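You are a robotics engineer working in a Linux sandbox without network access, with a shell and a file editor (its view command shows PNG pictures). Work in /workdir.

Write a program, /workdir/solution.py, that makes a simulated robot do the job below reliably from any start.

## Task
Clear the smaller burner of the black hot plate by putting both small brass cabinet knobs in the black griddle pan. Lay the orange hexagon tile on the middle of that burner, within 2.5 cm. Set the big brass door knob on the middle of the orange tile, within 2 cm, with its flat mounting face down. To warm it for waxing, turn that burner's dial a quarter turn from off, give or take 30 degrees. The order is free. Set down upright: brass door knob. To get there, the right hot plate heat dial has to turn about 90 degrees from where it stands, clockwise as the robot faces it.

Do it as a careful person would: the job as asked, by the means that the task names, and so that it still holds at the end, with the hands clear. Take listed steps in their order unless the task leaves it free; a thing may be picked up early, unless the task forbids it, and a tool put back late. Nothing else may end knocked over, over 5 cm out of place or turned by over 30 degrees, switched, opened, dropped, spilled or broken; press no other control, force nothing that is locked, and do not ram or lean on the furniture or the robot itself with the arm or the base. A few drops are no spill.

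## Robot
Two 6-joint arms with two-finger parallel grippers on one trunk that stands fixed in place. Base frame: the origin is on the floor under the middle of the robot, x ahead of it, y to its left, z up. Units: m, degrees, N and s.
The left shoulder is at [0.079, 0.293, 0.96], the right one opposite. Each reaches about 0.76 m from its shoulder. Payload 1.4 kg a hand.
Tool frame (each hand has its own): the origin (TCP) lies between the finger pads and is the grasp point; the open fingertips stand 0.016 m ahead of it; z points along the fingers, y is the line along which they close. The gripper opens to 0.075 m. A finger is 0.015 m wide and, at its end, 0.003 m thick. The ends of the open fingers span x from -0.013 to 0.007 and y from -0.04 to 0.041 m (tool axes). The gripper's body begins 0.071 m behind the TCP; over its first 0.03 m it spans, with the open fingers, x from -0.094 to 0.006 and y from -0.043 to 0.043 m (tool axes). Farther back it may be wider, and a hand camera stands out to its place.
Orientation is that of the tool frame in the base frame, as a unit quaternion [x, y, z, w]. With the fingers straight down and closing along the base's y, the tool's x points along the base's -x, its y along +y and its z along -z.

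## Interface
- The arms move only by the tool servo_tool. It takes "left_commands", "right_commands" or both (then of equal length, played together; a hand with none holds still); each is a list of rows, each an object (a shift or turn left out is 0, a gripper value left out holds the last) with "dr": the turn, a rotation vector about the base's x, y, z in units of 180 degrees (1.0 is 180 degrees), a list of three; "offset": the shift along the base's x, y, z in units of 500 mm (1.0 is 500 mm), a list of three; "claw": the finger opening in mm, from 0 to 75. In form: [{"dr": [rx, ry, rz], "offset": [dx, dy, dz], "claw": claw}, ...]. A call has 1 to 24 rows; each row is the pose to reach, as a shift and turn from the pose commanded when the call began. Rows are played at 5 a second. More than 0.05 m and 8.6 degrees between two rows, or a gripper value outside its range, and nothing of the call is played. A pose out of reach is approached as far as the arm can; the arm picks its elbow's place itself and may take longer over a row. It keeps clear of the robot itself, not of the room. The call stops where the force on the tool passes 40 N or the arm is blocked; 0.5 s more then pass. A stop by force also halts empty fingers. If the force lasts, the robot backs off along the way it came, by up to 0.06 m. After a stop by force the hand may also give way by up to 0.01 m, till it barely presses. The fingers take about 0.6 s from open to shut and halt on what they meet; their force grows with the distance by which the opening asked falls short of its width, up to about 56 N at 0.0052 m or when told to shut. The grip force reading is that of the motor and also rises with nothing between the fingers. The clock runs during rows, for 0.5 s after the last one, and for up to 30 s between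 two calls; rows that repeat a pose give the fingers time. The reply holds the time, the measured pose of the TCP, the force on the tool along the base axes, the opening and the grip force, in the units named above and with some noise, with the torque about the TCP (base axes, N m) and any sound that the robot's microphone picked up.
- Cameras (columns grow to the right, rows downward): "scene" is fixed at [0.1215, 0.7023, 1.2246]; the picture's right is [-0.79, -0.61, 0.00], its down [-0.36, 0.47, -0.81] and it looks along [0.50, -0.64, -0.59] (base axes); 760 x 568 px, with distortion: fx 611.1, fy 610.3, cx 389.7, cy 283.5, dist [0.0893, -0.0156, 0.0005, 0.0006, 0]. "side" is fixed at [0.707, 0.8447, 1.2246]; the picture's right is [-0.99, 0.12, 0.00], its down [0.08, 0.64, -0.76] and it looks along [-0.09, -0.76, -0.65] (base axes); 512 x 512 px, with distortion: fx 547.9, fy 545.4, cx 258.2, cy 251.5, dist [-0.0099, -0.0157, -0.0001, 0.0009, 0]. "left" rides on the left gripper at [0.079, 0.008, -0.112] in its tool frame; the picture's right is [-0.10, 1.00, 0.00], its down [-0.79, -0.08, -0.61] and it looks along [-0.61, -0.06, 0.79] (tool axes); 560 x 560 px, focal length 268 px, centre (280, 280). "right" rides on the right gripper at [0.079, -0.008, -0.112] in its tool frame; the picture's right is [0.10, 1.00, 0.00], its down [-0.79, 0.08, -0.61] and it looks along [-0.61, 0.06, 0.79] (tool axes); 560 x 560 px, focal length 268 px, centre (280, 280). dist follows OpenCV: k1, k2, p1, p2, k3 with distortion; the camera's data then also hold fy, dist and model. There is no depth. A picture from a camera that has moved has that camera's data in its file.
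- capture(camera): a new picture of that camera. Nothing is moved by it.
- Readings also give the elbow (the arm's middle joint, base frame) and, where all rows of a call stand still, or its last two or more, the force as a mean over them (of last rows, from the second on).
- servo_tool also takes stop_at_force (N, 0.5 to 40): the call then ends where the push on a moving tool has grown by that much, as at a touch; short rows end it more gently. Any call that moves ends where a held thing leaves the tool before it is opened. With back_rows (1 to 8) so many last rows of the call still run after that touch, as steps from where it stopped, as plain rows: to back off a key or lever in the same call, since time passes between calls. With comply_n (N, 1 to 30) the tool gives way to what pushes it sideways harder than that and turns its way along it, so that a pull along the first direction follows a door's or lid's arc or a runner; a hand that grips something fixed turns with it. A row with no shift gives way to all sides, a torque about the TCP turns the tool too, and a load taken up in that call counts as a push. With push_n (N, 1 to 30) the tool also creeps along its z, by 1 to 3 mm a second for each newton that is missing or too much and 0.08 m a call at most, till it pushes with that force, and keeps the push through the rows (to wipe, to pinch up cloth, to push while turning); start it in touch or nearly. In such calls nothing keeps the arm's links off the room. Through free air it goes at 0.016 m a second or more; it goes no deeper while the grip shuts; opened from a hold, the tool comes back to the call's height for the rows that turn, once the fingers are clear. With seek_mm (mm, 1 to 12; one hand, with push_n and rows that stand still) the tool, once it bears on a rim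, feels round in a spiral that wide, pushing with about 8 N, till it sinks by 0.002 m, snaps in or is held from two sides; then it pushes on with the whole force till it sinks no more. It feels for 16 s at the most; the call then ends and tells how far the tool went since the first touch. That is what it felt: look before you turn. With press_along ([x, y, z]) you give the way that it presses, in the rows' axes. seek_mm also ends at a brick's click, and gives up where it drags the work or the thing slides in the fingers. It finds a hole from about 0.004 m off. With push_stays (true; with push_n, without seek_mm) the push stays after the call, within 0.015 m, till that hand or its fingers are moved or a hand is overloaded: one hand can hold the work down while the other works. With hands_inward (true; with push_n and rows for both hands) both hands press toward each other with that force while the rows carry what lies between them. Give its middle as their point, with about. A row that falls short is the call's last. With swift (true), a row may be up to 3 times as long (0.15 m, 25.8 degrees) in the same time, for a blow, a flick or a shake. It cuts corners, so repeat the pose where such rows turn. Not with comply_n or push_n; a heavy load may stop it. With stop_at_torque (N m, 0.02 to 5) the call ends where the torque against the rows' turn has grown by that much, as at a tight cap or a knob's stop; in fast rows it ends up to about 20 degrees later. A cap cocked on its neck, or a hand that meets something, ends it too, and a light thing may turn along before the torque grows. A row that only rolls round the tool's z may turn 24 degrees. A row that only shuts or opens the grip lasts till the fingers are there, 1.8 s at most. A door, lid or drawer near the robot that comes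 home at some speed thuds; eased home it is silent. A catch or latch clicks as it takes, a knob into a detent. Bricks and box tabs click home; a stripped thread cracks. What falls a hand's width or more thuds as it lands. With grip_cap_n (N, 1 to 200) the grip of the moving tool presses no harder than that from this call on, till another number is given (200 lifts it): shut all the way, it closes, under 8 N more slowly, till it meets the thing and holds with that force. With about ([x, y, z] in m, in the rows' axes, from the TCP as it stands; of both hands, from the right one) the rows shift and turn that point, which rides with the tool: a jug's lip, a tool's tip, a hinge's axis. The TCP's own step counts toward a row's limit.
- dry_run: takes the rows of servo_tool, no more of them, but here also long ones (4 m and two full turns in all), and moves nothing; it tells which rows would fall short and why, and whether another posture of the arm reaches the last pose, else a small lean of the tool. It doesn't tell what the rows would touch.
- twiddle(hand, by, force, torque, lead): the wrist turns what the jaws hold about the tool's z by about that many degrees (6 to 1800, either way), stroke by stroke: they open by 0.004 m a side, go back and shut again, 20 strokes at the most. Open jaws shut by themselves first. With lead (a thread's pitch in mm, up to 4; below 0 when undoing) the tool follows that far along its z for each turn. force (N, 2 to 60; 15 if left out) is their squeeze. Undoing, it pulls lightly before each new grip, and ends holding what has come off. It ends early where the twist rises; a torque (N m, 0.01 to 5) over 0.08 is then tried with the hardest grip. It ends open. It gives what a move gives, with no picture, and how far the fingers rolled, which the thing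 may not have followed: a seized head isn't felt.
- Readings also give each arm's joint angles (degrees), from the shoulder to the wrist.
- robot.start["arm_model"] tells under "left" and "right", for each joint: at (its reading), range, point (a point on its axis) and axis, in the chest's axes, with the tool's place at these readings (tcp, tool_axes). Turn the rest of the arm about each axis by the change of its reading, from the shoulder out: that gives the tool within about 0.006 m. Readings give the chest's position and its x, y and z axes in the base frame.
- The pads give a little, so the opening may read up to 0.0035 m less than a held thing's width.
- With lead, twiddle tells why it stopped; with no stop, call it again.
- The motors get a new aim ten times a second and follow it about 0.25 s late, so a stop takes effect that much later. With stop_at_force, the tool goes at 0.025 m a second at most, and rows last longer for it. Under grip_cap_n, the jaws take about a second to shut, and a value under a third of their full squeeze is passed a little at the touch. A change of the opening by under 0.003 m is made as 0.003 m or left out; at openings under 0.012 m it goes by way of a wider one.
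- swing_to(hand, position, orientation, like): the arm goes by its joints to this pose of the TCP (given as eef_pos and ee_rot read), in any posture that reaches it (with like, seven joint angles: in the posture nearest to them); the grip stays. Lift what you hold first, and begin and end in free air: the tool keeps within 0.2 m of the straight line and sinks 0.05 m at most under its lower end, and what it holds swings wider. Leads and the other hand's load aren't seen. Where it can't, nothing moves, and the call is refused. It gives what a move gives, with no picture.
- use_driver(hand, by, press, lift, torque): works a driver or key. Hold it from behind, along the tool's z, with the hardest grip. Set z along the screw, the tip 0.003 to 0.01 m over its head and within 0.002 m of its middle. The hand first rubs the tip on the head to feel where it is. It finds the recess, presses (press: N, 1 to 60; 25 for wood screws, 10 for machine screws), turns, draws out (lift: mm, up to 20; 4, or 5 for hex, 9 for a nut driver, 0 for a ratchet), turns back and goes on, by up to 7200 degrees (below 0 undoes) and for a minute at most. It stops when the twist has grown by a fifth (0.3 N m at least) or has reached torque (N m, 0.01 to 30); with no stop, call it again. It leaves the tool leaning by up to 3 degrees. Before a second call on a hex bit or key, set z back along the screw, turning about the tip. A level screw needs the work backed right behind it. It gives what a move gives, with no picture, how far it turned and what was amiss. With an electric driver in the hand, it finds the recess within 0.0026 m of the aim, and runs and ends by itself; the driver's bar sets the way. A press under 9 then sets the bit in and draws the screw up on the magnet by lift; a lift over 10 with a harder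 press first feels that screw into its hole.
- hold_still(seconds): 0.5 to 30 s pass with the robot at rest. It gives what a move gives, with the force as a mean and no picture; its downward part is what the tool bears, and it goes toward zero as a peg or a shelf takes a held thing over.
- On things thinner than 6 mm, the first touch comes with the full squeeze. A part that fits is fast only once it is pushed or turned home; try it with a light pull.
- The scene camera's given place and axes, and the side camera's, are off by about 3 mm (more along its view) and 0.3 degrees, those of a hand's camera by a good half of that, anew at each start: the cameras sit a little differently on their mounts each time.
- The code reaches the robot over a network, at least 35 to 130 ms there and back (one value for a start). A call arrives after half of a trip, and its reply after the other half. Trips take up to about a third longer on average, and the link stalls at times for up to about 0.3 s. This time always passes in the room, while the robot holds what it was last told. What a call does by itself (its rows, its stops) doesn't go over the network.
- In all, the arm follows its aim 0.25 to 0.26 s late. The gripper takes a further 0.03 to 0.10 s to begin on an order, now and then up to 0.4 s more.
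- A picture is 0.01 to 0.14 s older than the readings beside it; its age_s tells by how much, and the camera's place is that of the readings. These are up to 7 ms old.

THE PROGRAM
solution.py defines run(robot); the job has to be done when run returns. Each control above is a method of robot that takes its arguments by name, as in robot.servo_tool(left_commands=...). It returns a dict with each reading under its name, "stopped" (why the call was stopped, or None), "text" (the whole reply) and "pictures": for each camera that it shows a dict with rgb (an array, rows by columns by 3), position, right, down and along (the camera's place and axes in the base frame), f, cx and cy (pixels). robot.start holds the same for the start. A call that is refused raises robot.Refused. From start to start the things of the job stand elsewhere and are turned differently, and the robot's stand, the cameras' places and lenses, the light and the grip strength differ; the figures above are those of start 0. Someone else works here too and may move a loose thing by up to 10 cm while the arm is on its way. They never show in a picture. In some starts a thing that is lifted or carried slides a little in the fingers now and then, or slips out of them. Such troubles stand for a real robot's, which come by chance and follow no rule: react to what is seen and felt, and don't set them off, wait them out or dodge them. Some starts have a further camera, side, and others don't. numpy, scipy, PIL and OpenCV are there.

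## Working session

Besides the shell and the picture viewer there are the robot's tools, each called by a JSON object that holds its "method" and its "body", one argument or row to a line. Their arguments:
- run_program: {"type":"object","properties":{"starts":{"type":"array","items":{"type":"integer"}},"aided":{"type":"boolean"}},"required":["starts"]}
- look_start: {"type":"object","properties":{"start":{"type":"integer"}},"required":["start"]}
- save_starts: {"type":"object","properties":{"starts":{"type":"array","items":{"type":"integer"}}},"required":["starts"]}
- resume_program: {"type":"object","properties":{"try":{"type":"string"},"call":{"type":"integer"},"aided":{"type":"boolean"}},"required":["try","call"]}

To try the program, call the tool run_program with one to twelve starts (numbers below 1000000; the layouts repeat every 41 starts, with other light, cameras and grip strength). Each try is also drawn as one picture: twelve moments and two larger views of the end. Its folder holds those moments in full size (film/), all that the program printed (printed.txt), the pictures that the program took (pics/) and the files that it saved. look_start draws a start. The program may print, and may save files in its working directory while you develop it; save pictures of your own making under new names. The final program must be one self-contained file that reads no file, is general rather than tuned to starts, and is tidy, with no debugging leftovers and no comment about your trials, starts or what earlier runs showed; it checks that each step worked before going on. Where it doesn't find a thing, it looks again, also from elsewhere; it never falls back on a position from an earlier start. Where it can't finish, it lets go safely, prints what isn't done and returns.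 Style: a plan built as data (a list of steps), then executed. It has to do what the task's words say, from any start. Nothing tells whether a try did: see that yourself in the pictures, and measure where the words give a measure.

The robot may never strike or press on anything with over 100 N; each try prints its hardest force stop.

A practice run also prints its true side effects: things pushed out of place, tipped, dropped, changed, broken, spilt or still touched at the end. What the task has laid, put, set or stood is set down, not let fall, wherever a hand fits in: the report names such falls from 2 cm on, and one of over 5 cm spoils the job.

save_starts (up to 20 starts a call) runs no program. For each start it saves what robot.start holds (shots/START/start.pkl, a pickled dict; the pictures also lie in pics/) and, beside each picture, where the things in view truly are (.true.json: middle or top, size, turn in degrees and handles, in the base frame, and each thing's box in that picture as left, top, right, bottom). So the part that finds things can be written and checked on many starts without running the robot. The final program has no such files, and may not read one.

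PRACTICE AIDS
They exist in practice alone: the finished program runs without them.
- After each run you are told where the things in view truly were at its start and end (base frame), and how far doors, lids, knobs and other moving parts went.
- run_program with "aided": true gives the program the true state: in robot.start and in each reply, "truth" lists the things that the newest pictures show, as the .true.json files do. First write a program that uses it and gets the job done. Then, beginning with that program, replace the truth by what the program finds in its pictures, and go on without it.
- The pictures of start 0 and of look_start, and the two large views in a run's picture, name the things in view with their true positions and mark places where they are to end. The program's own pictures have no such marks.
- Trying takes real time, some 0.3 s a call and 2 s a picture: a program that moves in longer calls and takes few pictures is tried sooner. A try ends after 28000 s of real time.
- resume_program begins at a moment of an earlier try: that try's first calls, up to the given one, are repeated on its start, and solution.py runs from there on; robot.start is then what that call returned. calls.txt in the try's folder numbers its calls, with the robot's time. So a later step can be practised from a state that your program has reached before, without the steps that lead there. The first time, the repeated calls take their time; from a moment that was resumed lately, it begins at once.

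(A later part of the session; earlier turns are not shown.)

```bash
cd /workdir/dev && cat p6.py p7.py
```

```text
# ---------------------------------------------------------------- the loose things

BOX_HALF, BOX_HEIGHT, BOX_BAND = (0.045, 0.03), 0.05, 0.013
TILE_CORNER, TILE_FLAT, TILE_THICKNESS = 0.045, 0.039, 0.007


def lathe(*profile):
    """Convex pieces of a round thing, from (radius, height) pairs."""
    return np.array([np.r_[circle(*low), circle(*high)] for low, high in zip(profile, profile[1:])])


@dataclass(eq=False)
class Thing:
    """A loose thing: how it looks, and its middle and axes as last seen."""
    name: str
    colour: str
    pieces: np.ndarray
    middle: np.ndarray = None
    axes: np.ndarray = None

    def __post_init__(self):
        self.radius, self.height = self.pieces[..., 0].max(), np.ptp(self.pieces[..., 2])
        self.pieces = self.pieces - (self.pieces[..., 2].max() - self.height / 2) * Z

    def seen(self):
        return self.middle is not None

    def rise(self, axes):
        """How high the middle is above what the thing rests on."""
        return self.height / 2 if abs(axes[2, 2]) > 0.7 else self.radius

    def base(self):
        return self.middle - self.rise(self.axes) * Z

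    def solid(self):
        radius = self.radius if abs(self.axes[2, 2]) > 0.7 else np.hypot(self.radius, self.height / 2)
        return Solid(self.middle, (radius,), self.middle[2] + self.rise(self.axes))

    def area(self, view, middle):
        """Roughly how many pixels it fills where nothing hides it."""
        return 1.2 * self.radius * self.height * (view.focal[0] / np.linalg.norm(middle - view.eye)) ** 2

    def overlap(self, view, middle, axes):
        """Of the pixels that it would fill in that pose: the evidence for it, those of its colour, those in sight."""
        pixels = view.pixels(middle + self.pieces @ axes.T)
        low = np.maximum(pixels.min((0, 1)) - 2, 0).astype(int)
        high = np.minimum(pixels.max((0, 1)) + 3, view.size).astype(int)
        if pixels.min() < -9e3 or np.any(high <= low):
            return np.zeros(3)
        mask = np.zeros((high - low)[::-1], np.uint8)
        for piece in (pixels - low) * 16:
            cv2.fillConvexPoly(mask, cv2.convexHull(piece.astype(np.int32)), 255, cv2.LINE_AA, 4)
        window = np.s_[low[1]:high[1], low[0]:high[0]]
        colour, plain = view.colours[self.colour][window] * mask / 255, view.plain[window] * (mask / 255)
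        return np.array([colour.sum() - 0.4 * plain.sum(), colour.sum(), colour.sum() + plain.sum()])

    def fit(self, views, pose_of, units):
        """The pose pose_of(values), for values near 0, in which it shows best, and the evidence for that pose."""
        def evidence(values):
            return sum(self.overlap(view, *pose_of(values))[0] / area for view, area in zip(views, areas))

        values = np.zeros(len(units))
        areas = [self.area(view, pose_of(values)[0]) for view in views]
        best = evidence(values)
        for size in (8, 4, 2, 1, 0.5):
            for _ in range(4):
                trials = values + size * np.r_[np.diag(units), -np.diag(units)]
                scores = [evidence(trial) for trial in trials]
                if max(scores) <= best:
                    break
                values, best = trials[np.argmax(scores)], max(scores)
        return pose_of(values), best

    def fit_resting(self, views, middle, axes):
        """The same for a thing that may only have slid and turned on its support."""
        units = [0.001, 0.001] if self.colour == "brass" and abs(axes[2, 2]) > 0.7 else [0.001, 0.001, 2.0]
        return self.fit(views, lambda values: (middle + [*values[:2], 0], turn(2, sum(values[2:])) @ axes), units)

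    def share(self, views, middle, axes):
        """Which share of it shows its colour, as far as it is in sight, in the picture that shows it best."""
        return max(coloured / (seen + 25) for _, coloured, seen in (self.overlap(view, middle, axes) for view in views))

    def screen(self, view, solids):
        """Leave those pixels out of a picture in which one of the solids stands before the thing."""
        size = np.hypot(self.radius, self.height / 2) + 0.01
        points = self.middle + grid(*[np.linspace(-size, size, 41)] * 2) @ square_to(self.middle - view.eye)
        hidden = ~in_sight(points, view.eye, [solid for solid in solids if solid.top > self.base()[2] + 0.004])
        reach = 1 + 0.08 * size * view.focal[0] / np.linalg.norm(self.middle - view.eye)
        for pixel in view.pixels(points[hidden]):
            cv2.circle(view.plain, np.int32(pixel), int(reach), 0, -1)

    def erase(self, views):
        """Take the thing out of the pictures' colour maps, so that it is not found twice."""
        for view in views:
            mask = np.zeros_like(view.free)
            for piece in view.pixels(self.middle + self.pieces @ self.axes.T):
                if piece.min() > -9e3:
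                    cv2.fillConvexPoly(mask, cv2.convexHull(piece.astype(np.int32)), 1)
            kept = 1 - cv2.dilate(mask, np.ones((7, 7), np.uint8))
            view.colours[self.colour] *= kept
            view.plain *= kept


def make_things():
    knob = lathe((0.0125, 0), (0.015, 0.0045), (0.006, 0.0125), (0.005, 0.021), (0.009, 0.025))
    return [Thing("tile", "orange", np.r_[circle(TILE_CORNER, 0, 6), circle(TILE_CORNER, TILE_THICKNESS, 6)][None]),
            Thing("door knob", "brass", lathe((0.031, 0), (0.031, 0.005), (0.012, 0.012), (0.011, 0.03), (0.024, 0.041),
                                              (0.027, 0.05), (0.016, 0.064))),
            Thing("first cabinet knob", "brass", knob), Thing("second cabinet knob", "brass", knob)]


def find(thing, views, solids, heights=()):
    """Search pictures for a thing that rests on one of the solids or at one of the heights. Returns its pose."""
    places = []
    for view in views:
        count, _, stats, centres = cv2.connectedComponentsWithStats(np.uint8(view.colours[thing.colour] > 0.5))
        for centre in centres[1:][stats[1:, cv2.CC_STAT_AREA] > 12]:
            for top in {solid.top for solid in solids} | set(heights):
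                place = view.at_height(centre, top + thing.height / 2)
                under = support(solids, place)
                if under == top or top in heights and 0 < under < top:
                    places.append(place)
    places.sort(key=lambda place: -sum(thing.overlap(view, place, np.eye(3))[0] / thing.area(view, place) for view in views))
    distinct = [place for index, place in enumerate(places)
                if all(np.linalg.norm(place - other) > 0.008 for other in places[:index])]
    fits = [thing.fit_resting(views, place, np.eye(3)) for place in distinct[:4]]
    if fits:
        pose, _ = max(fits, key=lambda fit: fit[1])
        return pose, thing.share(views, *pose)
    return None, 0


def find_box(tile, views, box):
    """The box under the tile, by the blue band along the foot of its long sides.

    Unless the pictures clearly say otherwise, it is where it was last seen, or else under the tile's middle.
    """
    along, up = np.r_[grid(np.linspace(-0.9, 0.9, 10), [-1, 1]), grid([-1, 1], np.linspace(-0.5, 0.5, 10))].T
    inner, outer = (np.stack([along * (BOX_HALF[0] + margin), 0 * up + BOX_HALF[1], BOX_BAND / 2 + up * (BOX_BAND / 2 + margin)], 1)
                    for margin in (-0.003, 0.003))
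    foot, shifts = np.r_[tile.base() - BOX_HEIGHT * Z, 0], np.linspace(-0.042, 0.042, 29)
    likely = foot + grid([0], [0], [0], np.arange(180))
    if box and box.rim_distance(tile.middle) < 0:
        likely = np.array([[*box.centre, box.heading]])
    poses = np.r_[likely, foot + grid(shifts, shifts, [0], np.arange(0, 180, 4))]
    scores = 14.0 * (np.arange(len(poses)) < len(likely))
    for view in views:
        averted = (level(poses[:, 3] + 90) * (view.eye - poses[:, :3])).sum(1) < 0
        facing = poses + np.outer(averted, [0, 0, 0, 180])
        for rim, sign in ((inner, 1), (outer, -1)):
            scores += sign * view.sample(view.blue * view.free, view.pixels(placed(rim, facing))).sum(1)
    best = poses[scores.argmax()]
    return Solid(best[:3], BOX_HALF, tile.base()[2], best[3])


def read_dial(view, foot, heading):
    """How far the dial's fin is turned clockwise from upright (-45 to 135), and how clearly it shows (0 to 1)."""
    axis, right = turn(2, heading) @ DIAL_AXIS, level(heading - 90)
    across, up = np.meshgrid(*[np.linspace(-0.012, 0.012, 49)] * 2)
    pixels = view.pixels(foot - 0.012 * axis + across[..., None] * right + up[..., None] * np.cross(right, axis))
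    face = cv2.remap(view.tone, pixels.astype(np.float32), None, cv2.INTER_LINEAR)
    upward, rightward = np.gradient(cv2.GaussianBlur(face, (0, 0), 1.5))
    slope = (rightward + 1j * upward) * (np.hypot(across, up) < 0.011) * view.sample(view.free, pixels)
    ways = slope ** 2 / (np.abs(slope) + 0.02)
    return (45 - np.degrees(np.angle(ways.sum())) / 2) % 180 - 45, np.abs(ways.sum()) / (np.abs(ways).sum() + 1)


# ---------------------------------------------------------------- choosing poses

BLOCKED = 25.0
FINGERTIP = 0.016
PUSH_DEPTH = 0.0055
PARKED = np.array([0.0, -8.0, 108.0, 66.0, 0.0, 0.0])
ROOM = 0.02


@dataclass
class Move:
    """Tool poses that one arm is to pass in their order, and how hard that is for it."""
    arm: Arm
    tcps: np.ndarray
    axes: np.ndarray
    opening: float
    cost: float = 0.0
    index: int = 0
    shift: np.ndarray = 0.0
    slide: np.ndarray = 0.0

    def pose(self, index):
        return self.tcps[index] + self.shift, self.axes[index]


@dataclass
class Grasp:
    """How a thing is taken: the opening, the widths that mean a hold, its weight and the squeeze (N).

    Each hold of a round thing: a point of the tool (x, z), its height over the thing's middle, a cost.
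    """
    opening: float
    width: tuple
    weight: float
    squeeze: float
    holds: tuple = ()


TILE_GRASP = Grasp(0.06, (0.0035, 0.01), 0.8, 200)
KNOB_GRASP = Grasp(0.05, (0.018, 0.04), 0.4, 18, (
    (-0.003, 0.006, 0.0045, 0), (-0.005, 0.011, 0.0065, 1.5), (-0.003, 0.014, 0.0095, 8), (-0.004, 0.017, 0.01, 12),
    (-0.005, 0.02, 0.01, 18), (-0.006, 0.023, 0.01, 24), (-0.007, 0.026, 0.01, 30)))
DOOR_KNOB_GRASP = Grasp(0.075, (0.052, 0.068), 2.4, 200, (
    (-0.005, 0.003, 0.014, 0), (-0.005, 0.009, 0.018, 1.5), (-0.005, 0.012, 0.024, 8), (-0.004, 0.016, 0.028, 12),
    (-0.005, 0.02, 0.029, 18), (-0.007, 0.025, 0.029, 24), (-0.009, 0.03, 0.029, 30)))


def tightness(room):
    """A cost that sets in where the room (1 is ample) gets short, and rises steeply where there is none."""
    return np.maximum(1 - room, 0) ** 2 + 50 * np.maximum(-room, 0)


def strain(arm, tcps, axes, opening, solids):
    """How hard each row of poses is for an arm: little reach to spare, joints near their ends, little clearance."""
    axes = np.broadcast_to(axes, tcps.shape + (3,))
    (joints, spare), (posture, true_spare) = arm.reach(tcps, axes), arm.posture(tcps, axes)
    low, high = np.minimum(joints - arm.offset, posture) - JOINT_LOW, JOINT_HIGH - np.maximum(joints - arm.offset, posture)
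    low[..., 2] = high[..., 1] = np.inf
    cost = tightness(np.minimum(spare, true_spare).min(-1) / 0.008) + tightness(np.minimum(low, high).min((-1, -2)) / 5)
    near = np.argwhere(cost < BLOCKED)
    for batch in np.array_split(near, len(near) // 200 + 1):
        rows = tuple(batch.T)
        cost[rows] += tightness(arm.room(joints[rows], hand_balls(opening), solids).min(-1) / 0.003)
    return cost


def easiest(arms, tcps, axes, opening, solids, costs, what):
    """The easiest among rows of poses, for any of the arms."""
    moves = []
    for arm in arms:
        totals = costs + strain(arm, tcps, axes, opening, solids)
        best = totals.argmin()
        moves.append(Move(arm, tcps[best], np.broadcast_to(axes[best], tcps[best].shape + (3,)), opening, totals[best], best))
    return cheapest([move for move in moves if move.cost < BLOCKED], what)


def cheapest(moves, what):
    if not moves:
        raise Trouble(f"no arm can {what}")
    return min(moves, key=lambda move: move.cost)


def possible(plan, cases):
    """The moves for those of the cases that can be planned."""
    moves = []
    for case in cases:
        with suppress(Trouble):
            moves.append(plan(*case))
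    return moves


def bearing(arm, points):
    return heading_of(points - arm.base)


def grown(solids, wider, higher):
    return [Solid(solid.centre, np.add(solid.half, wider), solid.top + higher, solid.heading) for solid in solids]


def plan_route(arm, goal, balls, solids):
    """Joint angles to pass on the way to a goal: none if the way is clear, else raised, drawn-in or stretched ones."""
    ends = np.array([arm.sent(), goal])
    tcps, axes = forward(arm.base, ends)
    room_at_ends = arm.room(ends, balls, solids)
    routes = [ends]
    for back, rise in sorted(grid([-0.1, -0.05, 0, 0.06, 0.12, 0.2], np.arange(0, 0.42, 0.02)), key=lambda way: abs(way) @ [2, 1])[1:]:
        vias = tcps - back * level(bearing(arm, tcps))
        vias[:, 2] = np.maximum(vias[:, 2], vias[:, 2].min() + rise)
        vias = np.clip(arm.solve(vias, axes), JOINT_LOW + arm.offset, JOINT_HIGH + arm.offset)
        routes.append(np.array([ends[0], *(via for via, end in zip(vias, ends) if np.abs(via - end).max() > 0.1), goal]))
    lacks = []
    for route in routes:
        joints = np.concatenate([np.linspace(start, end, 25) for start, end in zip(route, route[1:])])
        gone = np.linalg.norm(forward(arm.base, joints)[0][:, None] - tcps, axis=-1)
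        needed = np.minimum((room_at_ends + 0.2 * gone).min(-1), ROOM)
        lacks.append((needed - arm.room(joints, balls, solids)).max())
        if lacks[-1] < 0.003:
            break
    if min(lacks) > ROOM:
        raise Trouble(f"there is no clear way for the {arm.side} arm")
    return routes[np.argmin(lacks)][1:]


def plan_lookout(arm, point, solids, aside=0.0):
    """A pose from which the hand's camera looks down on a point, well clear of the fingers."""
    turned, pitch, distance = grid(np.arange(-60, 61, 15), np.arange(40, 101, 10), np.arange(0.24, 0.61, 0.04)).T
    axes = attitude(bearing(arm, point) + turned, pitch)
    tcps = point - np.einsum("nij,nj->ni", axes, [0.079, 0, -0.112] + distance[:, None] * [-0.35, 0, 0.94])
    costs = ((turned - aside) / 30) ** 2 + ((pitch - 75) / 25) ** 2 + ((distance - 0.32) / 0.1) ** 2
    return easiest([arm], tcps[:, None], axes[:, None], 0.075, grown(solids, 0.04, 0.06), costs, "look there")


def plan_park(arm, points, eyes, solids):
    """A drawn-in pose that hides these points as little as can be from the eyes of the fixed cameras."""
    outward, raised = grid(np.arange(-30, 41, 10), [0, 10, 20]).T
    joints = PARKED + np.outer(SIDES[arm.side] * outward, np.eye(6)[0]) + np.outer(raised, [0, -1, 0, 1, 0, 0])
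    _, elbow, wrist, knuckle, axes = skeleton(arm.base, joints)
    tcps = knuckle + axes @ WRIST_TO_TCP
    parts = np.stack([elbow, (elbow + wrist) / 2, wrist, knuckle, tcps - 0.09 * axes[..., 2], tcps], 1)
    sights = np.concatenate([np.linspace(eye, points, 40) for eye in eyes], axis=1)
    gaps = np.linalg.norm(parts[:, :, None, None] - sights, axis=-1).min((1, 2))
    costs = 10 * np.clip((0.11 - gaps) / 0.05, 0, 1).mean(1) + (np.abs(outward - 15) + raised) / 50
    return easiest([arm], tcps[:, None], axes[:, None], 0.075, grown(solids, 0.02, 0.02), costs, "get out of the way")


def plan_carry(arms, grasp, start, goals, stops, solids):
    """Moves to take a round thing whose middle is at start and to put it at one of the goals.

    Where no arm reaches both, it goes to one of the stops from which an arm can take it on.
    Each move's poses: where the hand looks, where it lines up, where it holds the thing.
    """
    places = np.r_[[start], goals, stops]
    pitch, hold = grid(np.arange(24, 77, 4), range(len(grasp.holds))).T
    holds = np.array(grasp.holds)[hold.astype(int)]
    turned = np.arange(-60, 61, 15)
    options = []
    for arm in arms:
        axes = attitude(bearing(arm, places)[:, None, None] + turned, pitch[:, None])
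        grip = places[:, None, None] + holds[:, None, 2:3] * Z - holds[:, None, :1] * axes[..., 0] - holds[:, None, 1:2] * axes[..., 2]
        lined_up = grip - 0.035 * axes[..., 2] + 0.005 * Z
        tcps = np.stack([lined_up + 0.06 * Z, lined_up, grip], -2)
        costs = strain(arm, tcps, axes[..., None, :, :], grasp.opening, solids) + (turned / 70) ** 2
        costs += (holds[:, 3] + ((pitch - 55) / 22) ** 2)[:, None] / 2
        options.append((tcps, axes, costs))
    ease = np.array([costs.min(-1) for *_, costs in options])
    ease[ease > BLOCKED] = np.inf
    hops = (ease[:, :, None] + ease[:, None]).min((0, 3))
    onward = hops[1:, 1:1 + len(goals)].min(1) + 6
    onward[:len(goals)] = np.arange(len(goals)) * 0.02
    end = 1 + np.argmin(hops[0, 1:] + onward)
    if np.isinf(hops[0, end] + onward[end - 1]):
        raise Trouble("no arm can carry it there")
    side, style = np.unravel_index((ease[:, 0] + ease[:, end]).argmin(), ease[:, 0].shape)
    tcps, axes, costs = options[side]
    moves = []
    for place in (0, end):
        best = place, style, costs[place, style].argmin()
        moves.append(Move(arms[side], tcps[best], np.array([axes[best]] * 3), grasp.opening, costs[best]))
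    return *moves, places[end]


def plan_drag(arm, thing, opening, solids):
    """A move that draws a pinched thing a little nearer. Its poses: drawn and eased up, down again, backed off, lifted."""
    turned, distance = grid(np.arange(-45, 46, 15), [0.01, 0.016, 0.022]).T
    slides = -distance[:, None] * level(bearing(arm, thing.middle) + turned)
    spots, (tcp, axes) = thing.middle + slides, arm.pose()
    costs = (turned / 45) ** 2 + (distance.max() - distance) / 0.004 + 10 * ~even(solids, spots, thing.radius + 0.002)
    costs += BLOCKED * (support(solids, spots) != support(solids, thing.middle))
    tcps = tcp + slides[:, None] + np.outer([0.004, 0, 0.005, 0.06], Z) - np.outer([0, 0, 0.035, 0.035], axes[:, 2])
    move = easiest([arm], tcps, np.broadcast_to(axes, (len(tcps), 1, 3, 3)), opening, solids, costs, f"draw the {thing.name} nearer")
    return replace(move, slide=slides[move.index])


def tile_sides(axes):
    """The outward normals of the tile's sides as fingers meet them: they point where its corners show."""
    return circle(1, count=6) @ axes.T


def tile_corners(axes):
    return circle(TILE_CORNER, count=6) @ (axes @ turn(2, 30)).T


def tile_entry(tile, points, way):
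    """How far points have to go along a level way till they meet the tile's outline (infinite if they miss it)."""
    sides = tile_sides(tile.axes)
    gaps, closing = (points - tile.middle) @ sides.T - TILE_FLAT, -(way @ sides.T)
    closing = np.where(np.abs(closing) < 1e-6, 1e-6, closing)
    entry = np.where(closing > 0, gaps / closing, -np.inf).max(-1)
    return np.where(entry < np.where(closing < 0, gaps / closing, np.inf).min(-1), entry, np.inf)


def plan_push(arms, tile, way, distance, headings, rolls, opening, depths, solids):
    """A move that slides the tile along a way by a distance, with the fingertips at one of the depths under its top.

    The fingers should meet the tile with a steep edge, as they would ride up on a sloping one.
    Its poses: where the hand looks, just above the start, the start, the end, backed off, lifted.
    """
    heading, pitch, roll, depth, gap = grid(headings, np.arange(25, 91, 5), rolls, depths, [0.009, 0.003]).T
    axes = attitude(heading, pitch, roll)
    edge = [(x, FINGERTIP) for x in np.linspace(-0.013, 0.007, 8)] + [(0.007, z) for z in np.linspace(-0.008, 0.014, 12)]
    tips = np.array([(x, side * (opening / 2 + y), z) for x, z in edge for y in (0, 0.003) for side in (1, -1)])
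    tips = tips @ np.swapaxes(axes, 1, 2)
    top = tile.middle[2] + TILE_THICKNESS / 2
    rise = tips[..., 2] - tips[..., 2].min(1, keepdims=True)
    low = rise < depth[:, None]
    tcps = tile.middle - 0.1 * way - (tips * low[..., None]).sum(1) / low.sum(1)[:, None]
    tcps[:, 2] = top - depth - tips[..., 2].min(1)
    entries = np.minimum(tile_entry(tile, tcps[:, None] + tips, way), 0.2)
    travel, lowest_travel = (np.where(band, entries, 0.2).min(1) for band in (low, rise < 0.0015))
    costs = 3 * ((lowest_travel - travel) / depth) ** 2 + (max(depths) - depth + 0.009 - gap) / 0.002 + BLOCKED * (travel == 0.2)
    costs += ((pitch - 70 + 0.4 * np.abs(roll)) / 25) ** 2
    ahead = np.where([1, 1, 1, 0, 0, 0], -gap[:, None], distance + np.array([0, 0, 0, 0.003, -0.016, -0.016]))
    above = np.array([0.075, 0.022, 0, 0, 0, 0.04])
    tcps = (tcps + travel[:, None] * way)[:, None] + ahead[..., None] * way + above[:, None] * Z
    return replace(easiest(arms, tcps, axes[:, None], opening, solids, costs, "push the tile"), slide=distance * way)


def plan_nudge(arms, tile, way, distance, solids):
    """A push with the shut fingers, from any side."""
    return plan_push(arms, tile, way, distance, np.arange(-90, 91, 10), [-90, 0, 90], 0, [PUSH_DEPTH], solids)


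def plan_draw(arms, tile, inward, distance, overhang, goal, solids):
    """A push toward an overhang at which the tile can be taken, best with two fingers astride what it lies on."""
    drawn = replace(tile, middle=tile.middle - distance * inward)
    scoop = cheapest(possible(plan_scoop, [(arm, drawn, inward, overhang, goal, solids) for arm in arms]), "get under the tile")
    stroke = arms, tile, -inward, min(distance, 0.06)
    moves = possible(plan_push, [(*stroke, [heading_of(inward)], [0], opening, depths, solids)
                                 for opening, depths in ((0.07, [0.014, 0.01, 0.007]), (0.045, [PUSH_DEPTH]))])
    moves += possible(plan_nudge, [(*stroke, solids)])
    move = cheapest([replace(move, cost=move.cost + (0.07 - move.opening) / 0.012) for move in moves], "push the tile")
    return replace(move, cost=move.cost + scoop.cost + distance / 0.03)


def upper_side(axes):
    """The way from the lower finger to the upper one, for a hand that is rolled on its side."""
    return axes[..., 1] * np.sign(axes[..., 2:, 1])


def plan_scoop(arm, tile, inward, overhang, goal, solids):
    """A move that slips one finger under the overhanging tile and tilts it up on its far edge, ready to be pinched.

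    Its poses: where the hand looks, before the tile, under it, at the pinch. Its cost includes laying it at the goal.
    """
    turned, pitch, roll = grid(np.arange(-45, 46, 7.5), np.arange(18, 60, 3), [-90, 90]).T
    heading, slope = heading_of(inward) + turned, np.tan(np.radians(pitch))
    axes, way = attitude(heading, pitch, roll), level(heading)
    corners = tile_corners(tile.axes)
    beyond = np.maximum(-corners @ inward - (-corners @ inward).max() + 0.008, 0)
    aim = tile.middle + beyond @ corners / beyond.sum() + 0.012 * inward - TILE_THICKNESS / 2 * Z
    near = aim + tile_entry(tile, aim, way)[:, None] * way
    edge = (tile.middle + corners) @ inward
    room = (edge.min() + overhang - near @ inward - 0.009 * np.abs(np.sin(np.radians(turned)))) / (way @ inward)
    reach = (room - 0.003 - 0.002 * slope) / (1 + 0.7 * slope ** 2)
    length = ((tile.middle + corners - near[:, None]) * way[:, None]).sum(-1).max(1)
    along, up, opening = axes[..., 2], upper_side(axes), TILE_GRASP.opening
    middle_line = 0.003 * axes[..., 0] - FINGERTIP * along
    under = near + reach[:, None] * way - (reach * slope + 0.004)[:, None] * Z + middle_line + opening / 2 * up
    depth = reach * np.hypot(1, slope)
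    pinched = near + length[:, None] * way + (depth + 0.003 - length)[:, None] * along + middle_line + TILE_THICKNESS / 2 * up
    before = under - (reach + 0.012)[:, None] * way
    costs = ((pitch - 18) / 14) ** 2 + (np.maximum(0.022 - depth, 0) / 0.005) ** 2 + (turned / 50) ** 2
    tcps = np.stack([before + 0.06 * Z, before, under, pinched], 1)
    move = easiest([arm], tcps, axes[:, None], opening, solids, costs, "get under the tile")
    return replace(move, cost=move.cost + plan_lay(arm, move.axes[-1], 0.04 * Z, turn(0, 90), goal, solids).cost)


def tilted(tile, tool):
    """The tile's pose once it is tilted up on its far edge to lie between fingers that point that way."""
    way = level(heading_of(tool[:, 2]))
    pivot = tile.base() + (tile_corners(tile.axes) @ way).max() * way
    tilt = spin(np.cross(Z, way) * np.degrees(np.arcsin(-tool[2, 2])))
    return pivot + tilt @ (tile.middle - pivot), tilt @ tile.axes


def plan_lay(arm, tool, middle, axes_in_hand, goal, solids):
    """A move that lays the pinched tile (its pose in tool axes) with its lower face's middle at the goal, or near it.

    Its poses: above the place, with the far edge down, with the lower finger down, drawn out, lifted.
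    """
    roll = 90 * np.sign(tool[2, 1])
    short, turned, pitch = grid(np.arange(0, 0.061, 0.005), np.arange(-45, 46, 7.5), np.arange(22, 52, 3)).T
    heading = bearing(arm, goal) + turned
    axes, way = attitude(heading, pitch, roll), level(heading)
    along, up, opening = axes[..., 2], upper_side(axes), 0.036
    far = tile_corners(axes_in_hand)[:, 2].max()
    pivot = goal - short[:, None] * level(bearing(arm, goal)) + far * way
    touching = pivot - far * along + TILE_THICKNESS / 2 * up - axes @ middle
    lever = far + middle[2] - FINGERTIP
    lowered = touching + lever * (along - way) + (opening - TILE_THICKNESS) / 2 * up
    lowered[:, 2] += 0.002 + 0.003 * up[:, 2]
    out = lowered - (2 * far - lever + 0.01) * way
    costs = ((pitch - 32) / 10) ** 2 + (turned / 60) ** 2 + short / 0.006
    tcps = np.stack([touching + 0.025 * Z, touching, lowered, out, out + 0.06 * Z], 1)
    return easiest([arm], tcps, axes[:, None], opening, solids, costs, "lay the tile on the burner")


def plan_turn(arms, foot, heading, angle, solids):
    """A move that turns the dial clockwise by the angle or a part of it, with the fingers slanted to its axis.

    Its poses: where the hand looks, lined up, twelve along the stroke, drawn back. Also returns the stroke.
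    """
    first, slant, part = grid(np.arange(-100, 41, 10), np.arange(0, 43, 7), [1, 0.5]).T
    axis = turn(2, heading) @ DIAL_AXIS
    rolls = first[:, None] + part[:, None] * angle * np.r_[0, 0, np.linspace(0, 1, 12), 1]
    facing = attitude(heading, -np.degrees(np.arcsin(axis[2])))
    axes = facing @ turn(2, rolls) @ turn(1, slant)[:, None]
    hold = np.array([-0.004, 0, 0.011])
    depth = (FINGERTIP - hold[2]) * np.cos(np.radians(slant)) + (0.013 + hold[0]) * np.sin(np.radians(slant))
    back = depth[:, None] + np.r_[0.045, 0.03, np.full(12, -0.003), 0.035]
    tcps = foot - back[..., None] * axis - axes @ hold + np.r_[0.06, np.zeros(14)][:, None] * Z
    move = easiest(arms, tcps, axes, 0.05, solids, (slant / 25) ** 2 + 8 * (1 - part), "turn the dial")
    return move, angle * part[move.index]
```

```bash
cd /workdir/dev && cat p8.py p9.py
```

```text
# ---------------------------------------------------------------- keeping track and getting about

SURE = 0.5
LIGHT_SQUEEZE, PAD_GIVE = 6.5, 0.0035
WATCHED = {"left": [-0.06, 0.08, 0.06], "right": [-0.08, -0.12, 0.04]}


class Worker:
    """The two arms and what they know: they look, keep track of the things and get from place to place."""

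    def __init__(self, robot):
        self.robot = robot
        self.arms = [Arm(robot, side) for side in SIDES]
        self.site = Site(robot, {arm.side: arm for arm in self.arms})
        self.things = make_things()
        self.tile, self.door_knob, *self.knobs = self.things
        self.box = None
        self.working = None
        self.cargo = None

    def burner(self):
        return self.site.point(BURNER_TOP * Z)

    def obstacles(self, *ignored):
        loose = [thing.solid() for thing in self.things if thing.seen() and thing not in ignored]
        return [*self.site.solids().values(), *loose, *filter(None, [self.box])]

    def supports(self, thing):
        """What a thing may rest on."""
        solids = self.site.solids()
        tile = self.tile.solid() if self.tile.seen() and thing is not self.tile else None
        return [solids[name] for name in ("counter", "plate", "ring", "burner", "pan")] + list(filter(None, [self.box, tile]))

    def look(self, arm, afresh=False):
        """A picture from a hand's camera, which also corrects that arm's joint offsets."""
        view = self.site.view(arm.side)
        self.site.update(view, afresh)
        return view

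    def fixed_views(self):
        return [self.site.view(camera) for camera in self.site.fixed]

    def survey(self, aside):
        """Find the work place from where the hands are, then more exactly from a good lookout for each of them."""
        site, fixed = self.site, self.fixed_views()
        if not site.survey(fixed, [site.view(side) for side in SIDES]):
            for arm in self.arms:
                arm.swing(PARKED + arm.offset)
            fixed = self.fixed_views()
            site.survey(fixed, [site.view(side) for side in SIDES])
        self.working, hands = self.arms[0], []
        for arm in self.arms[::-1]:
            self.go_to_lookout(arm, WATCHED[arm.side], aside)
            hands.append(site.view(arm.side))
        if not site.survey(fixed, hands):
            raise Trouble("the hot plate was not found")
        self.observe(hands + fixed)

    def go_to_lookout(self, arm, point, aside=0):
        """Bring a hand's camera over a point in the hot plate's frame, or draw the arm in where it can't get there."""
        moves = possible(plan_lookout, [(arm, self.site.point(point), self.obstacles(), aside)])
        self.travel(moves[0] if moves else self.parking(arm))

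    def confirm(self, thing, views):
        """Check a thing where it was last seen and follow it if it shows close by. A hidden one is taken to be there."""
        supports = self.supports(thing)
        middle = np.r_[thing.middle[:2], support(supports, thing.middle) + thing.rise(thing.axes)]
        for view in views:
            thing.screen(view, self.obstacles(thing))
        views = [view for view in views if thing.overlap(view, middle, thing.axes)[2] > 0.4 * thing.area(view, middle)]
        if views:
            pose, _ = thing.fit_resting(views, middle, thing.axes)
            if thing.share(views, *pose) < SURE or support(supports, pose[0]) != support(supports, middle):
                return False
            self.note(thing, pose, views)
        return True

    def note(self, thing, pose, views):
        """Take a thing's pose as seen, and with the tile's that of the box, as long as it lies on that."""
        thing.middle, thing.axes = pose
        if thing is self.tile and abs(thing.base()[2] - self.site.pose("plate")[2] - BOX_HEIGHT) < 0.004:
            self.box = find_box(thing, views, self.box)

    def observe(self, views):
        """Confirm each thing where it was, or else search the pictures for it."""
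        for thing in self.things:
            if thing.seen() and self.confirm(thing, views):
                thing.erase(views)
            else:
                thing.middle = None
        for thing in self.things:
            if not thing.seen():
                heights = [self.site.pose("plate")[2] + BOX_HEIGHT] if thing is self.tile else []
                pose, share = find(thing, views, self.supports(thing), heights)
                if share > SURE:
                    self.note(thing, pose, views)
                    thing.erase(views)

    def look_around(self, afresh):
        """Look at all things, after a mishap afresh from a good lookout. While one is missing, look from elsewhere."""
        arm = self.working
        if arm:
            if afresh:
                self.go_to_lookout(arm, WATCHED[arm.side])
            self.observe([self.look(arm, afresh)] + self.fixed_views())
        lookouts = [(arm, point, aside) for aside in (0, 45, -45) for arm in self.arms
                    for point in ([-0.05, 0.1, 0.06], [-0.05, -0.2, 0.0])]
        for arm, point, aside in lookouts:
            if all(thing.seen() for thing in self.things):
                return
            self.go_to_lookout(arm, point, aside)
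            self.observe([self.look(arm)] + self.fixed_views())

    def travel(self, move):
        """Go to the first pose of a move, with the other arm out of the way."""
        arm = move.arm
        if self.working not in (None, arm):
            self.park(self.working)
        self.working = arm
        balls = np.r_[hand_balls(arm.opening()), hand_balls(move.opening) if self.cargo is None else self.cargo]
        route = plan_route(arm, arm.solve(*move.pose(0)), balls, self.obstacles())
        arm.swing(*route, claw=move.opening if self.cargo is None else None)

    def parking(self, arm):
        watched = self.site.point(grid([-0.16, -0.08, 0.0], [-0.28, -0.2, -0.1, 0.0, 0.1, 0.24], [0.06]))
        eyes = [self.robot.start["pictures"][camera]["position"] for camera in self.site.fixed]
        return plan_park(arm, watched, eyes, self.obstacles())

    def park(self, arm):
        self.travel(self.parking(arm))
        self.working = None

    def aim(self, thing, move):
        """Check with the hand's camera that a thing is still there, and shift the move by what the hand is off."""
        view = self.look(move.arm)
        for other in self.things:
            if other.seen() and other.colour == thing.colour and other.radius > thing.radius:
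                other.erase([view])
        thing.screen(view, self.obstacles(thing))
        across = square_to(thing.middle - view.eye)
        (middle, axes), _ = thing.fit([view], lambda values: (thing.middle + values @ across, thing.axes), [0.001, 0.001])
        resting, _ = thing.fit_resting([view], thing.middle, thing.axes)
        if (thing.share([view], middle, axes) < SURE or np.linalg.norm(middle - thing.middle) > 0.01
                or flat_distance(resting[0], thing.middle) > 0.025):
            raise Trouble(f"the {thing.name} is no longer where it was")
        move.shift = middle - thing.middle

    def pinch(self, thing, grasp, move):
        """Go to a round thing and close on it lightly and by small steps, so that the fingers don't knock it away."""
        arm = move.arm
        self.travel(move)
        self.aim(thing, move)
        arm.glide(*move.pose(1))
        self.aim(thing, move)
        arm.glide(*move.pose(2), step=0.005)
        for opening in np.arange(2 * thing.radius + 0.006, grasp.width[0] - 0.005, -0.004):
            if opening > 2 * thing.radius:
                arm.settle(*move.pose(2))
            arm.grip(opening, LIGHT_SQUEEZE)
            if arm.opening() > opening + 0.003:
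                return
        raise Trouble(f"the fingers did not meet the {thing.name}")

    def drag(self, arm, thing, grasp):
        """Draw a thing that the fingertips barely reach a little nearer, and let go of it."""
        move = plan_drag(arm, thing, grasp.opening, self.obstacles(thing))
        arm.glide(*move.pose(0), step=0.002, load=grasp.weight)
        arm.glide(*move.pose(1), step=0.002, load=0, learn=False)
        thing.middle = thing.middle + move.slide
        arm.grip(grasp.opening)
        arm.glide(*move.pose(2))
        arm.glide(*move.pose(3))

    def take(self, arm, thing, grasp, middle, axes):
        """Shut the fingers on a thing that is in this pose and lift it. Returns its pose in the tool's axes."""
        arm.grip(0, grasp.squeeze)
        if not grasp.width[0] < arm.opening() < grasp.width[1]:
            raise Trouble(f"the fingers did not get hold of the {thing.name}")
        tcp, tool = arm.pose()
        held = (middle - tcp) @ tool * [1, 0, 1], tool.T @ axes
        corners = held[0] + thing.pieces.reshape(-1, 3) @ held[1].T
        self.cargo, thing.middle = np.c_[corners, np.full(len(corners), 0.003)], None
        arm.glide(arm.goal()[0] + 0.025 * Z, step=0.004, load=grasp.weight)
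        return held

    def check_hold(self, arm, thing, held, views):
        """Make sure that a thing is still held, and see how it now sits in the fingers."""
        if arm.opening() < 0.003:
            raise Trouble(f"the {thing.name} has slipped out of the fingers")
        tcp, tool = arm.pose()

        def pose_of(values):
            swung = tool @ turn(1, values[2])
            return tcp + tool @ [values[0], 0, values[1]] + swung @ held[0], swung @ held[1]

        (middle, axes), _ = thing.fit(views, pose_of, [0.001, 0.001, 2.0])
        if thing.share(views, middle, axes) < SURE:
            return held
        return (middle - tcp) @ tool, tool.T @ axes

    def let_go(self):
        """Set down whatever the working hand holds, open it and draw it back."""
        arm, cargo, self.cargo = self.working, self.cargo, None
        if arm is None:
            return
        tcp, axes = arm.pose()
        if arm.opening() > 0.003:
            if cargo is not None:
                points = tcp + cargo[:, :3] @ axes.T
                gap = (points[:, 2] - support(self.obstacles(), points)).min()
                arm.glide(tcp - np.clip(gap, 0, 0.2) * Z, step=0.004, load=0, learn=False)
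            arm.grip(min(arm.opening() + 0.02, 0.075))
        arm.load = 0
        tcp, axes = arm.goal()
        if cargo is not None or clearance(arm.base, arm.joints(), hand_balls(arm.opening()), self.obstacles()) < 0.03:
            arm.glide(tcp - 0.04 * axes[:, 2] + 0.005 * Z, learn=False)
            arm.glide(arm.goal()[0] + 0.06 * Z)


# ---------------------------------------------------------------- the job

OVERHANG_SHARE = 0.68
PUSH_SINKS = (0.001, 0.004, -0.0015, 0.007)
QUARTER_TURN = 90


class Job(Worker):
    """The steps of the job, and the checks that tell whether they are done."""

    def __init__(self, robot):
        super().__init__(robot)
        self.nudges = 0
        self.vain_pushes = 0
        self.pushed_from = np.zeros(3)
        self.dial = 0.0

    def in_pan(self, knob):
        return knob.seen() and flat_distance(knob.middle, self.site.pose("pan")[:3]) < PAN_FLOOR_RADIUS

    def knobs_in_pan(self):
        return sum(map(self.in_pan, self.knobs))

    def tile_on_burner(self):
        return self.tile.seen() and flat_distance(self.tile.middle, self.burner()) < BURNER_RADIUS

    def tile_overhangs(self):
        return self.tile_on_burner() or self.tile.seen() and bool(self.scoops())

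    def tile_centred(self):
        """The leeway grows toward the job's own when nudging does not help, or once the door knob stands on the tile."""
        leeway = np.interp(self.nudges + 5 * self.door_knob_on_tile(), [2, 6], [0.012, 0.025])
        return self.tile.seen() and flat_distance(self.tile.middle, self.burner()) < leeway

    def door_knob_on_tile(self, leeway=TILE_CORNER):
        knob = self.door_knob
        return knob.seen() and self.tile.seen() and knob.axes[2, 2] > 0.9 and flat_distance(knob.middle, self.tile.middle) < leeway

    def dial_turned(self):
        return abs(self.dial - QUARTER_TURN) < 15

    def ledges(self):
        """For each edge of what the tile lies on: the way inward, how far the tile stands out and how far it may."""
        solids = [solid for solid in self.supports(self.tile) if len(solid.half) == 2]
        solid = min(solids, key=lambda solid: abs(solid.top - self.tile.base()[2]))
        for inward, half in zip(level(solid.heading + 90 * np.arange(4)), 2 * solid.half):
            extent = -(tile_corners(self.tile.axes) @ inward).min()
            yield inward, extent - half - (self.tile.middle - solid.centre) @ inward, OVERHANG_SHARE * extent

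    def scoops(self):
        """The moves that could take the tile where it lies."""
        return possible(plan_scoop, [(arm, self.tile, inward, overhang, self.burner(), self.obstacles(self.tile))
                                     for inward, overhang, most in self.ledges() if overhang > most - 0.008 for arm in self.arms])

    def free_spots(self, thing):
        """Places for a thing's middle where it could stand for a while."""
        solids, obstacles = self.site.solids(), self.obstacles(thing)
        spots = self.site.point(grid(np.arange(-0.225, 0.06, 0.02), np.arange(-0.165, 0.14, 0.02), [0]))
        spots[:, 2] = support(obstacles, spots)
        spots = spots[np.isin(spots[:, 2], [solids[name].top for name in ("counter", "plate", "burner")])]
        spots = spots[even(obstacles, spots, thing.radius + 0.003)]
        return spots[::len(spots) // 20 + 1] + thing.height / 2 * Z

    def carry(self, thing, grasp, goals):
        """Set a round thing down at one of the goals or where the other arm can take it on; if far off, just nearer."""
        take, put, place = plan_carry(self.arms, grasp, thing.middle, goals, self.free_spots(thing), self.obstacles(thing))
        arm = take.arm
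        self.pinch(thing, grasp, take)
        by_its_edge = arm.opening() < 2 * thing.radius - PAD_GIVE
        if take.cost > (0.5 if by_its_edge else 4):
            return self.drag(arm, thing, grasp)
        held = self.take(arm, thing, grasp, thing.middle + take.shift, thing.axes)
        tool = put.axes[2]
        self.travel(Move(arm, [place + 0.025 * Z - tool @ held[0]], [tool], grasp.opening))
        held = self.check_hold(arm, thing, held, [self.look(arm)])
        lowest = (thing.pieces @ (tool @ held[1]).T)[..., 2].min()
        down = place - (thing.height / 2 + lowest) * Z - tool @ held[0]
        arm.glide(down + 0.005 * Z, tool, step=0.005)
        arm.settle(down + 0.005 * Z, tool)
        arm.glide(down - 0.002 * Z, step=0.0015, load=0, learn=False)
        arm.grip(grasp.opening)
        self.cargo, thing.middle, thing.axes = None, place, np.eye(3)
        arm.glide(put.tcps[1] + down - put.tcps[2])
        arm.glide(put.tcps[0])

    def move_knob(self):
        waiting = [knob for knob in self.knobs if not self.in_pan(knob)]
        knob = min(needed(*waiting), key=lambda knob: self.site.local(knob.middle)[0])
        pan = self.site.pose("pan")[:3] + (PAN_FLOOR + knob.height / 2) * Z
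        goals = [goal for goal in pan + np.r_[circle(0.035, count=8), circle(0.065, count=12)]
                 if all(flat_distance(goal, other.middle) > 0.05 for other in self.knobs if other.seen())]
        goals.sort(key=lambda goal: flat_distance(goal, knob.middle) + 2 * flat_distance(goal, pan))
        self.carry(knob, KNOB_GRASP, goals)

    def push(self, move):
        """Slide the tile with a planned push; if the last one did not move it, at another height."""
        self.vain_pushes += flat_distance(self.tile.middle, self.pushed_from) < 0.006
        move.tcps[1:4, 2] -= PUSH_SINKS[self.vain_pushes % len(PUSH_SINKS)]
        arm = move.arm
        self.travel(move)
        self.aim(self.tile, move)
        arm.glide(*move.pose(1))
        arm.settle(*move.pose(1))
        arm.glide(*move.pose(2), step=0.004, learn=False)
        self.pushed_from = self.tile.middle
        arm.glide(*move.pose(3), step=0.003, learn=False)
        self.tile.middle = self.tile.middle + move.slide
        arm.glide(*move.pose(4), step=0.005, learn=False)
        arm.glide(*move.pose(5))

    def draw_tile(self):
        """The tile is too wide for the fingers, so slide it out over the handiest edge of what it lies on."""
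        tile, = needed(self.tile)
        ledges = [(self.arms, tile, inward, most - overhang, most, self.burner(), self.obstacles(tile))
                  for inward, overhang, most in self.ledges() if 0.004 < most - overhang < 0.5]
        self.push(cheapest(possible(plan_draw, ledges), "slide the tile over an edge"))

    def lay_tile(self):
        """Pinch the tile by its faces where it overhangs, and lay it on the burner."""
        tile, = needed(self.tile)
        scoop = cheapest(self.scoops(), "get under the tile")
        arm = scoop.arm
        self.travel(scoop)
        self.aim(tile, scoop)
        arm.glide(*scoop.pose(1))
        arm.settle(*scoop.pose(1))
        arm.glide(*scoop.pose(2), step=0.004)
        arm.settle(*scoop.pose(2), limit=0.01, tries=2)
        arm.glide(*scoop.pose(3), step=0.002, learn=False)
        middle, axes = tilted(tile, scoop.axes[3])
        held = self.take(arm, tile, TILE_GRASP, middle + scoop.shift, axes)
        self.travel(plan_lay(arm, scoop.axes[3], *held, self.burner(), self.obstacles()))
        held = self.check_hold(arm, tile, held, [self.look(arm)] + self.fixed_views())
        lay = plan_lay(arm, scoop.axes[3], *held, self.burner(), self.obstacles())
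        self.travel(lay)
        arm.settle(*lay.pose(0))
        arm.glide(*lay.pose(1), step=0.004, learn=False)
        arm.glide(*lay.pose(2), step=0.004, claw=lay.opening, load=0, learn=False)
        self.cargo = None
        arm.glide(*lay.pose(3), step=0.004, learn=False)
        arm.glide(*lay.pose(4))

    def centre_tile(self):
        """Nudge the tile toward the burner's middle with the shut fingers."""
        tile, = needed(self.tile)
        if self.door_knob_on_tile():
            return self.carry(self.door_knob, DOOR_KNOB_GRASP, self.free_spots(self.door_knob))
        self.nudges += 1
        miss = flat_distance(self.burner(), tile.middle)
        way, distance = level(heading_of(self.burner() - tile.middle)), min(miss - 0.003, 0.035)
        self.push(plan_nudge(self.arms, tile, way, distance, self.obstacles(tile)))

    def stand_door_knob(self):
        knob, tile = needed(self.door_knob, self.tile)
        self.carry(knob, DOOR_KNOB_GRASP, [tile.middle + (tile.height + knob.height) / 2 * Z])

    def dial_pose(self):
        return self.site.point(DIAL_FOOT), self.site.pose("plate")[3]

    def look_at_dial(self, arm):
        """Read the dial's angle with a hand's camera; an unclear picture leaves the reckoned angle."""
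        view = self.look(arm)
        angle, clearness = read_dial(view, *self.dial_pose())
        if clearness > 0.45:
            self.dial += (angle - self.dial + 110) % 180 - 110

    def turn_dial(self):
        """Turn the dial by what it lacks, or by half of that where the wrist can't do more."""
        (foot, heading), reckoned = self.dial_pose(), self.dial
        move, stroke = plan_turn(self.arms, foot, heading, QUARTER_TURN - self.dial, self.obstacles())
        arm = move.arm
        self.travel(move)
        self.look(arm)
        arm.glide(*move.pose(1))
        self.look_at_dial(arm)
        if abs(self.dial - reckoned) > 12:
            raise Trouble("the dial does not stand as reckoned")
        move.shift = self.dial_pose()[0] - foot
        arm.settle(*move.pose(1))
        arm.glide(*move.pose(2), step=0.004, learn=False)
        arm.grip(0, force=30)
        if not 0.004 < arm.opening() < DIAL_WIDTH + 0.006:
            raise Trouble("the fingers did not get hold of the dial")
        arm.follow(arm.solve(*move.pose(np.s_[3:-1])), learn=False)
        self.dial += stroke
        arm.grip(move.opening)
        arm.glide(*move.pose(-1), step=0.005, learn=False)
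        self.look_at_dial(arm)
        arm.glide(arm.goal()[0] + 0.04 * Z)


def needed(*things):
    """Those of the things whose place is known; a step can't go on without them."""
    for thing in things:
        if not thing.seen():
            raise Trouble(f"the {thing.name} is nowhere to be seen")
    return things


@dataclass(frozen=True)
class Step:
    aim: str
    done: callable
    action: callable
    tries: int


PLAN = [
    Step("one cabinet knob in the pan", lambda job: job.knobs_in_pan() > 0, Job.move_knob, 6),
    Step("both cabinet knobs in the pan", lambda job: job.knobs_in_pan() > 1, Job.move_knob, 6),
    Step("the tile drawn over an edge", Job.tile_overhangs, Job.draw_tile, 8),
    Step("the tile on the burner", Job.tile_on_burner, Job.lay_tile, 5),
    Step("the tile on the burner's middle", Job.tile_centred, Job.centre_tile, 7),
    Step("the door knob upright on the tile's middle", lambda job: job.door_knob_on_tile(0.013), Job.stand_door_knob, 7),
    Step("the dial a quarter turn from off", Job.dial_turned, Job.turn_dial, 6),
]


def attempt(action, job, *details):
    """Run an action; if it goes wrong, say so and leave the hand empty and clear."""
    try:
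        action(job, *details)
        return True
    except Trouble as trouble:
        print(f"Trouble: {trouble}")
    try:
        job.let_go()
    except Trouble as trouble:
        print(f"Trouble while letting go: {trouble}")
    return False


def finish(job):
    if job.working:
        job.park(job.working)
    job.observe(job.fixed_views())


def run(robot):
    """Work on the first step of the plan that is not done, look at the result, and so on till all are done."""
    job = Job(robot)
    tries_left = {step: step.tries for step in PLAN}
    if any(attempt(Job.survey, job, aside) for aside in (0, 30, -30)):
        went_well = True
        while True:
            attempt(Job.look_around, job, not went_well)
            if all(step.done(job) for step in PLAN):
                attempt(finish, job)
            step = next((step for step in PLAN if not step.done(job)), None)
            if step is None or not tries_left[step]:
                break
            tries_left[step] -= 1
            print(f"Next: {step.aim}")
            went_well = attempt(step.action, job)
    if job.working:
        attempt(finish, job)
    undone = [step.aim for step in PLAN if not step.done(job)]
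    print("Not done: " + "; ".join(undone) if undone else "The job is done.")
```

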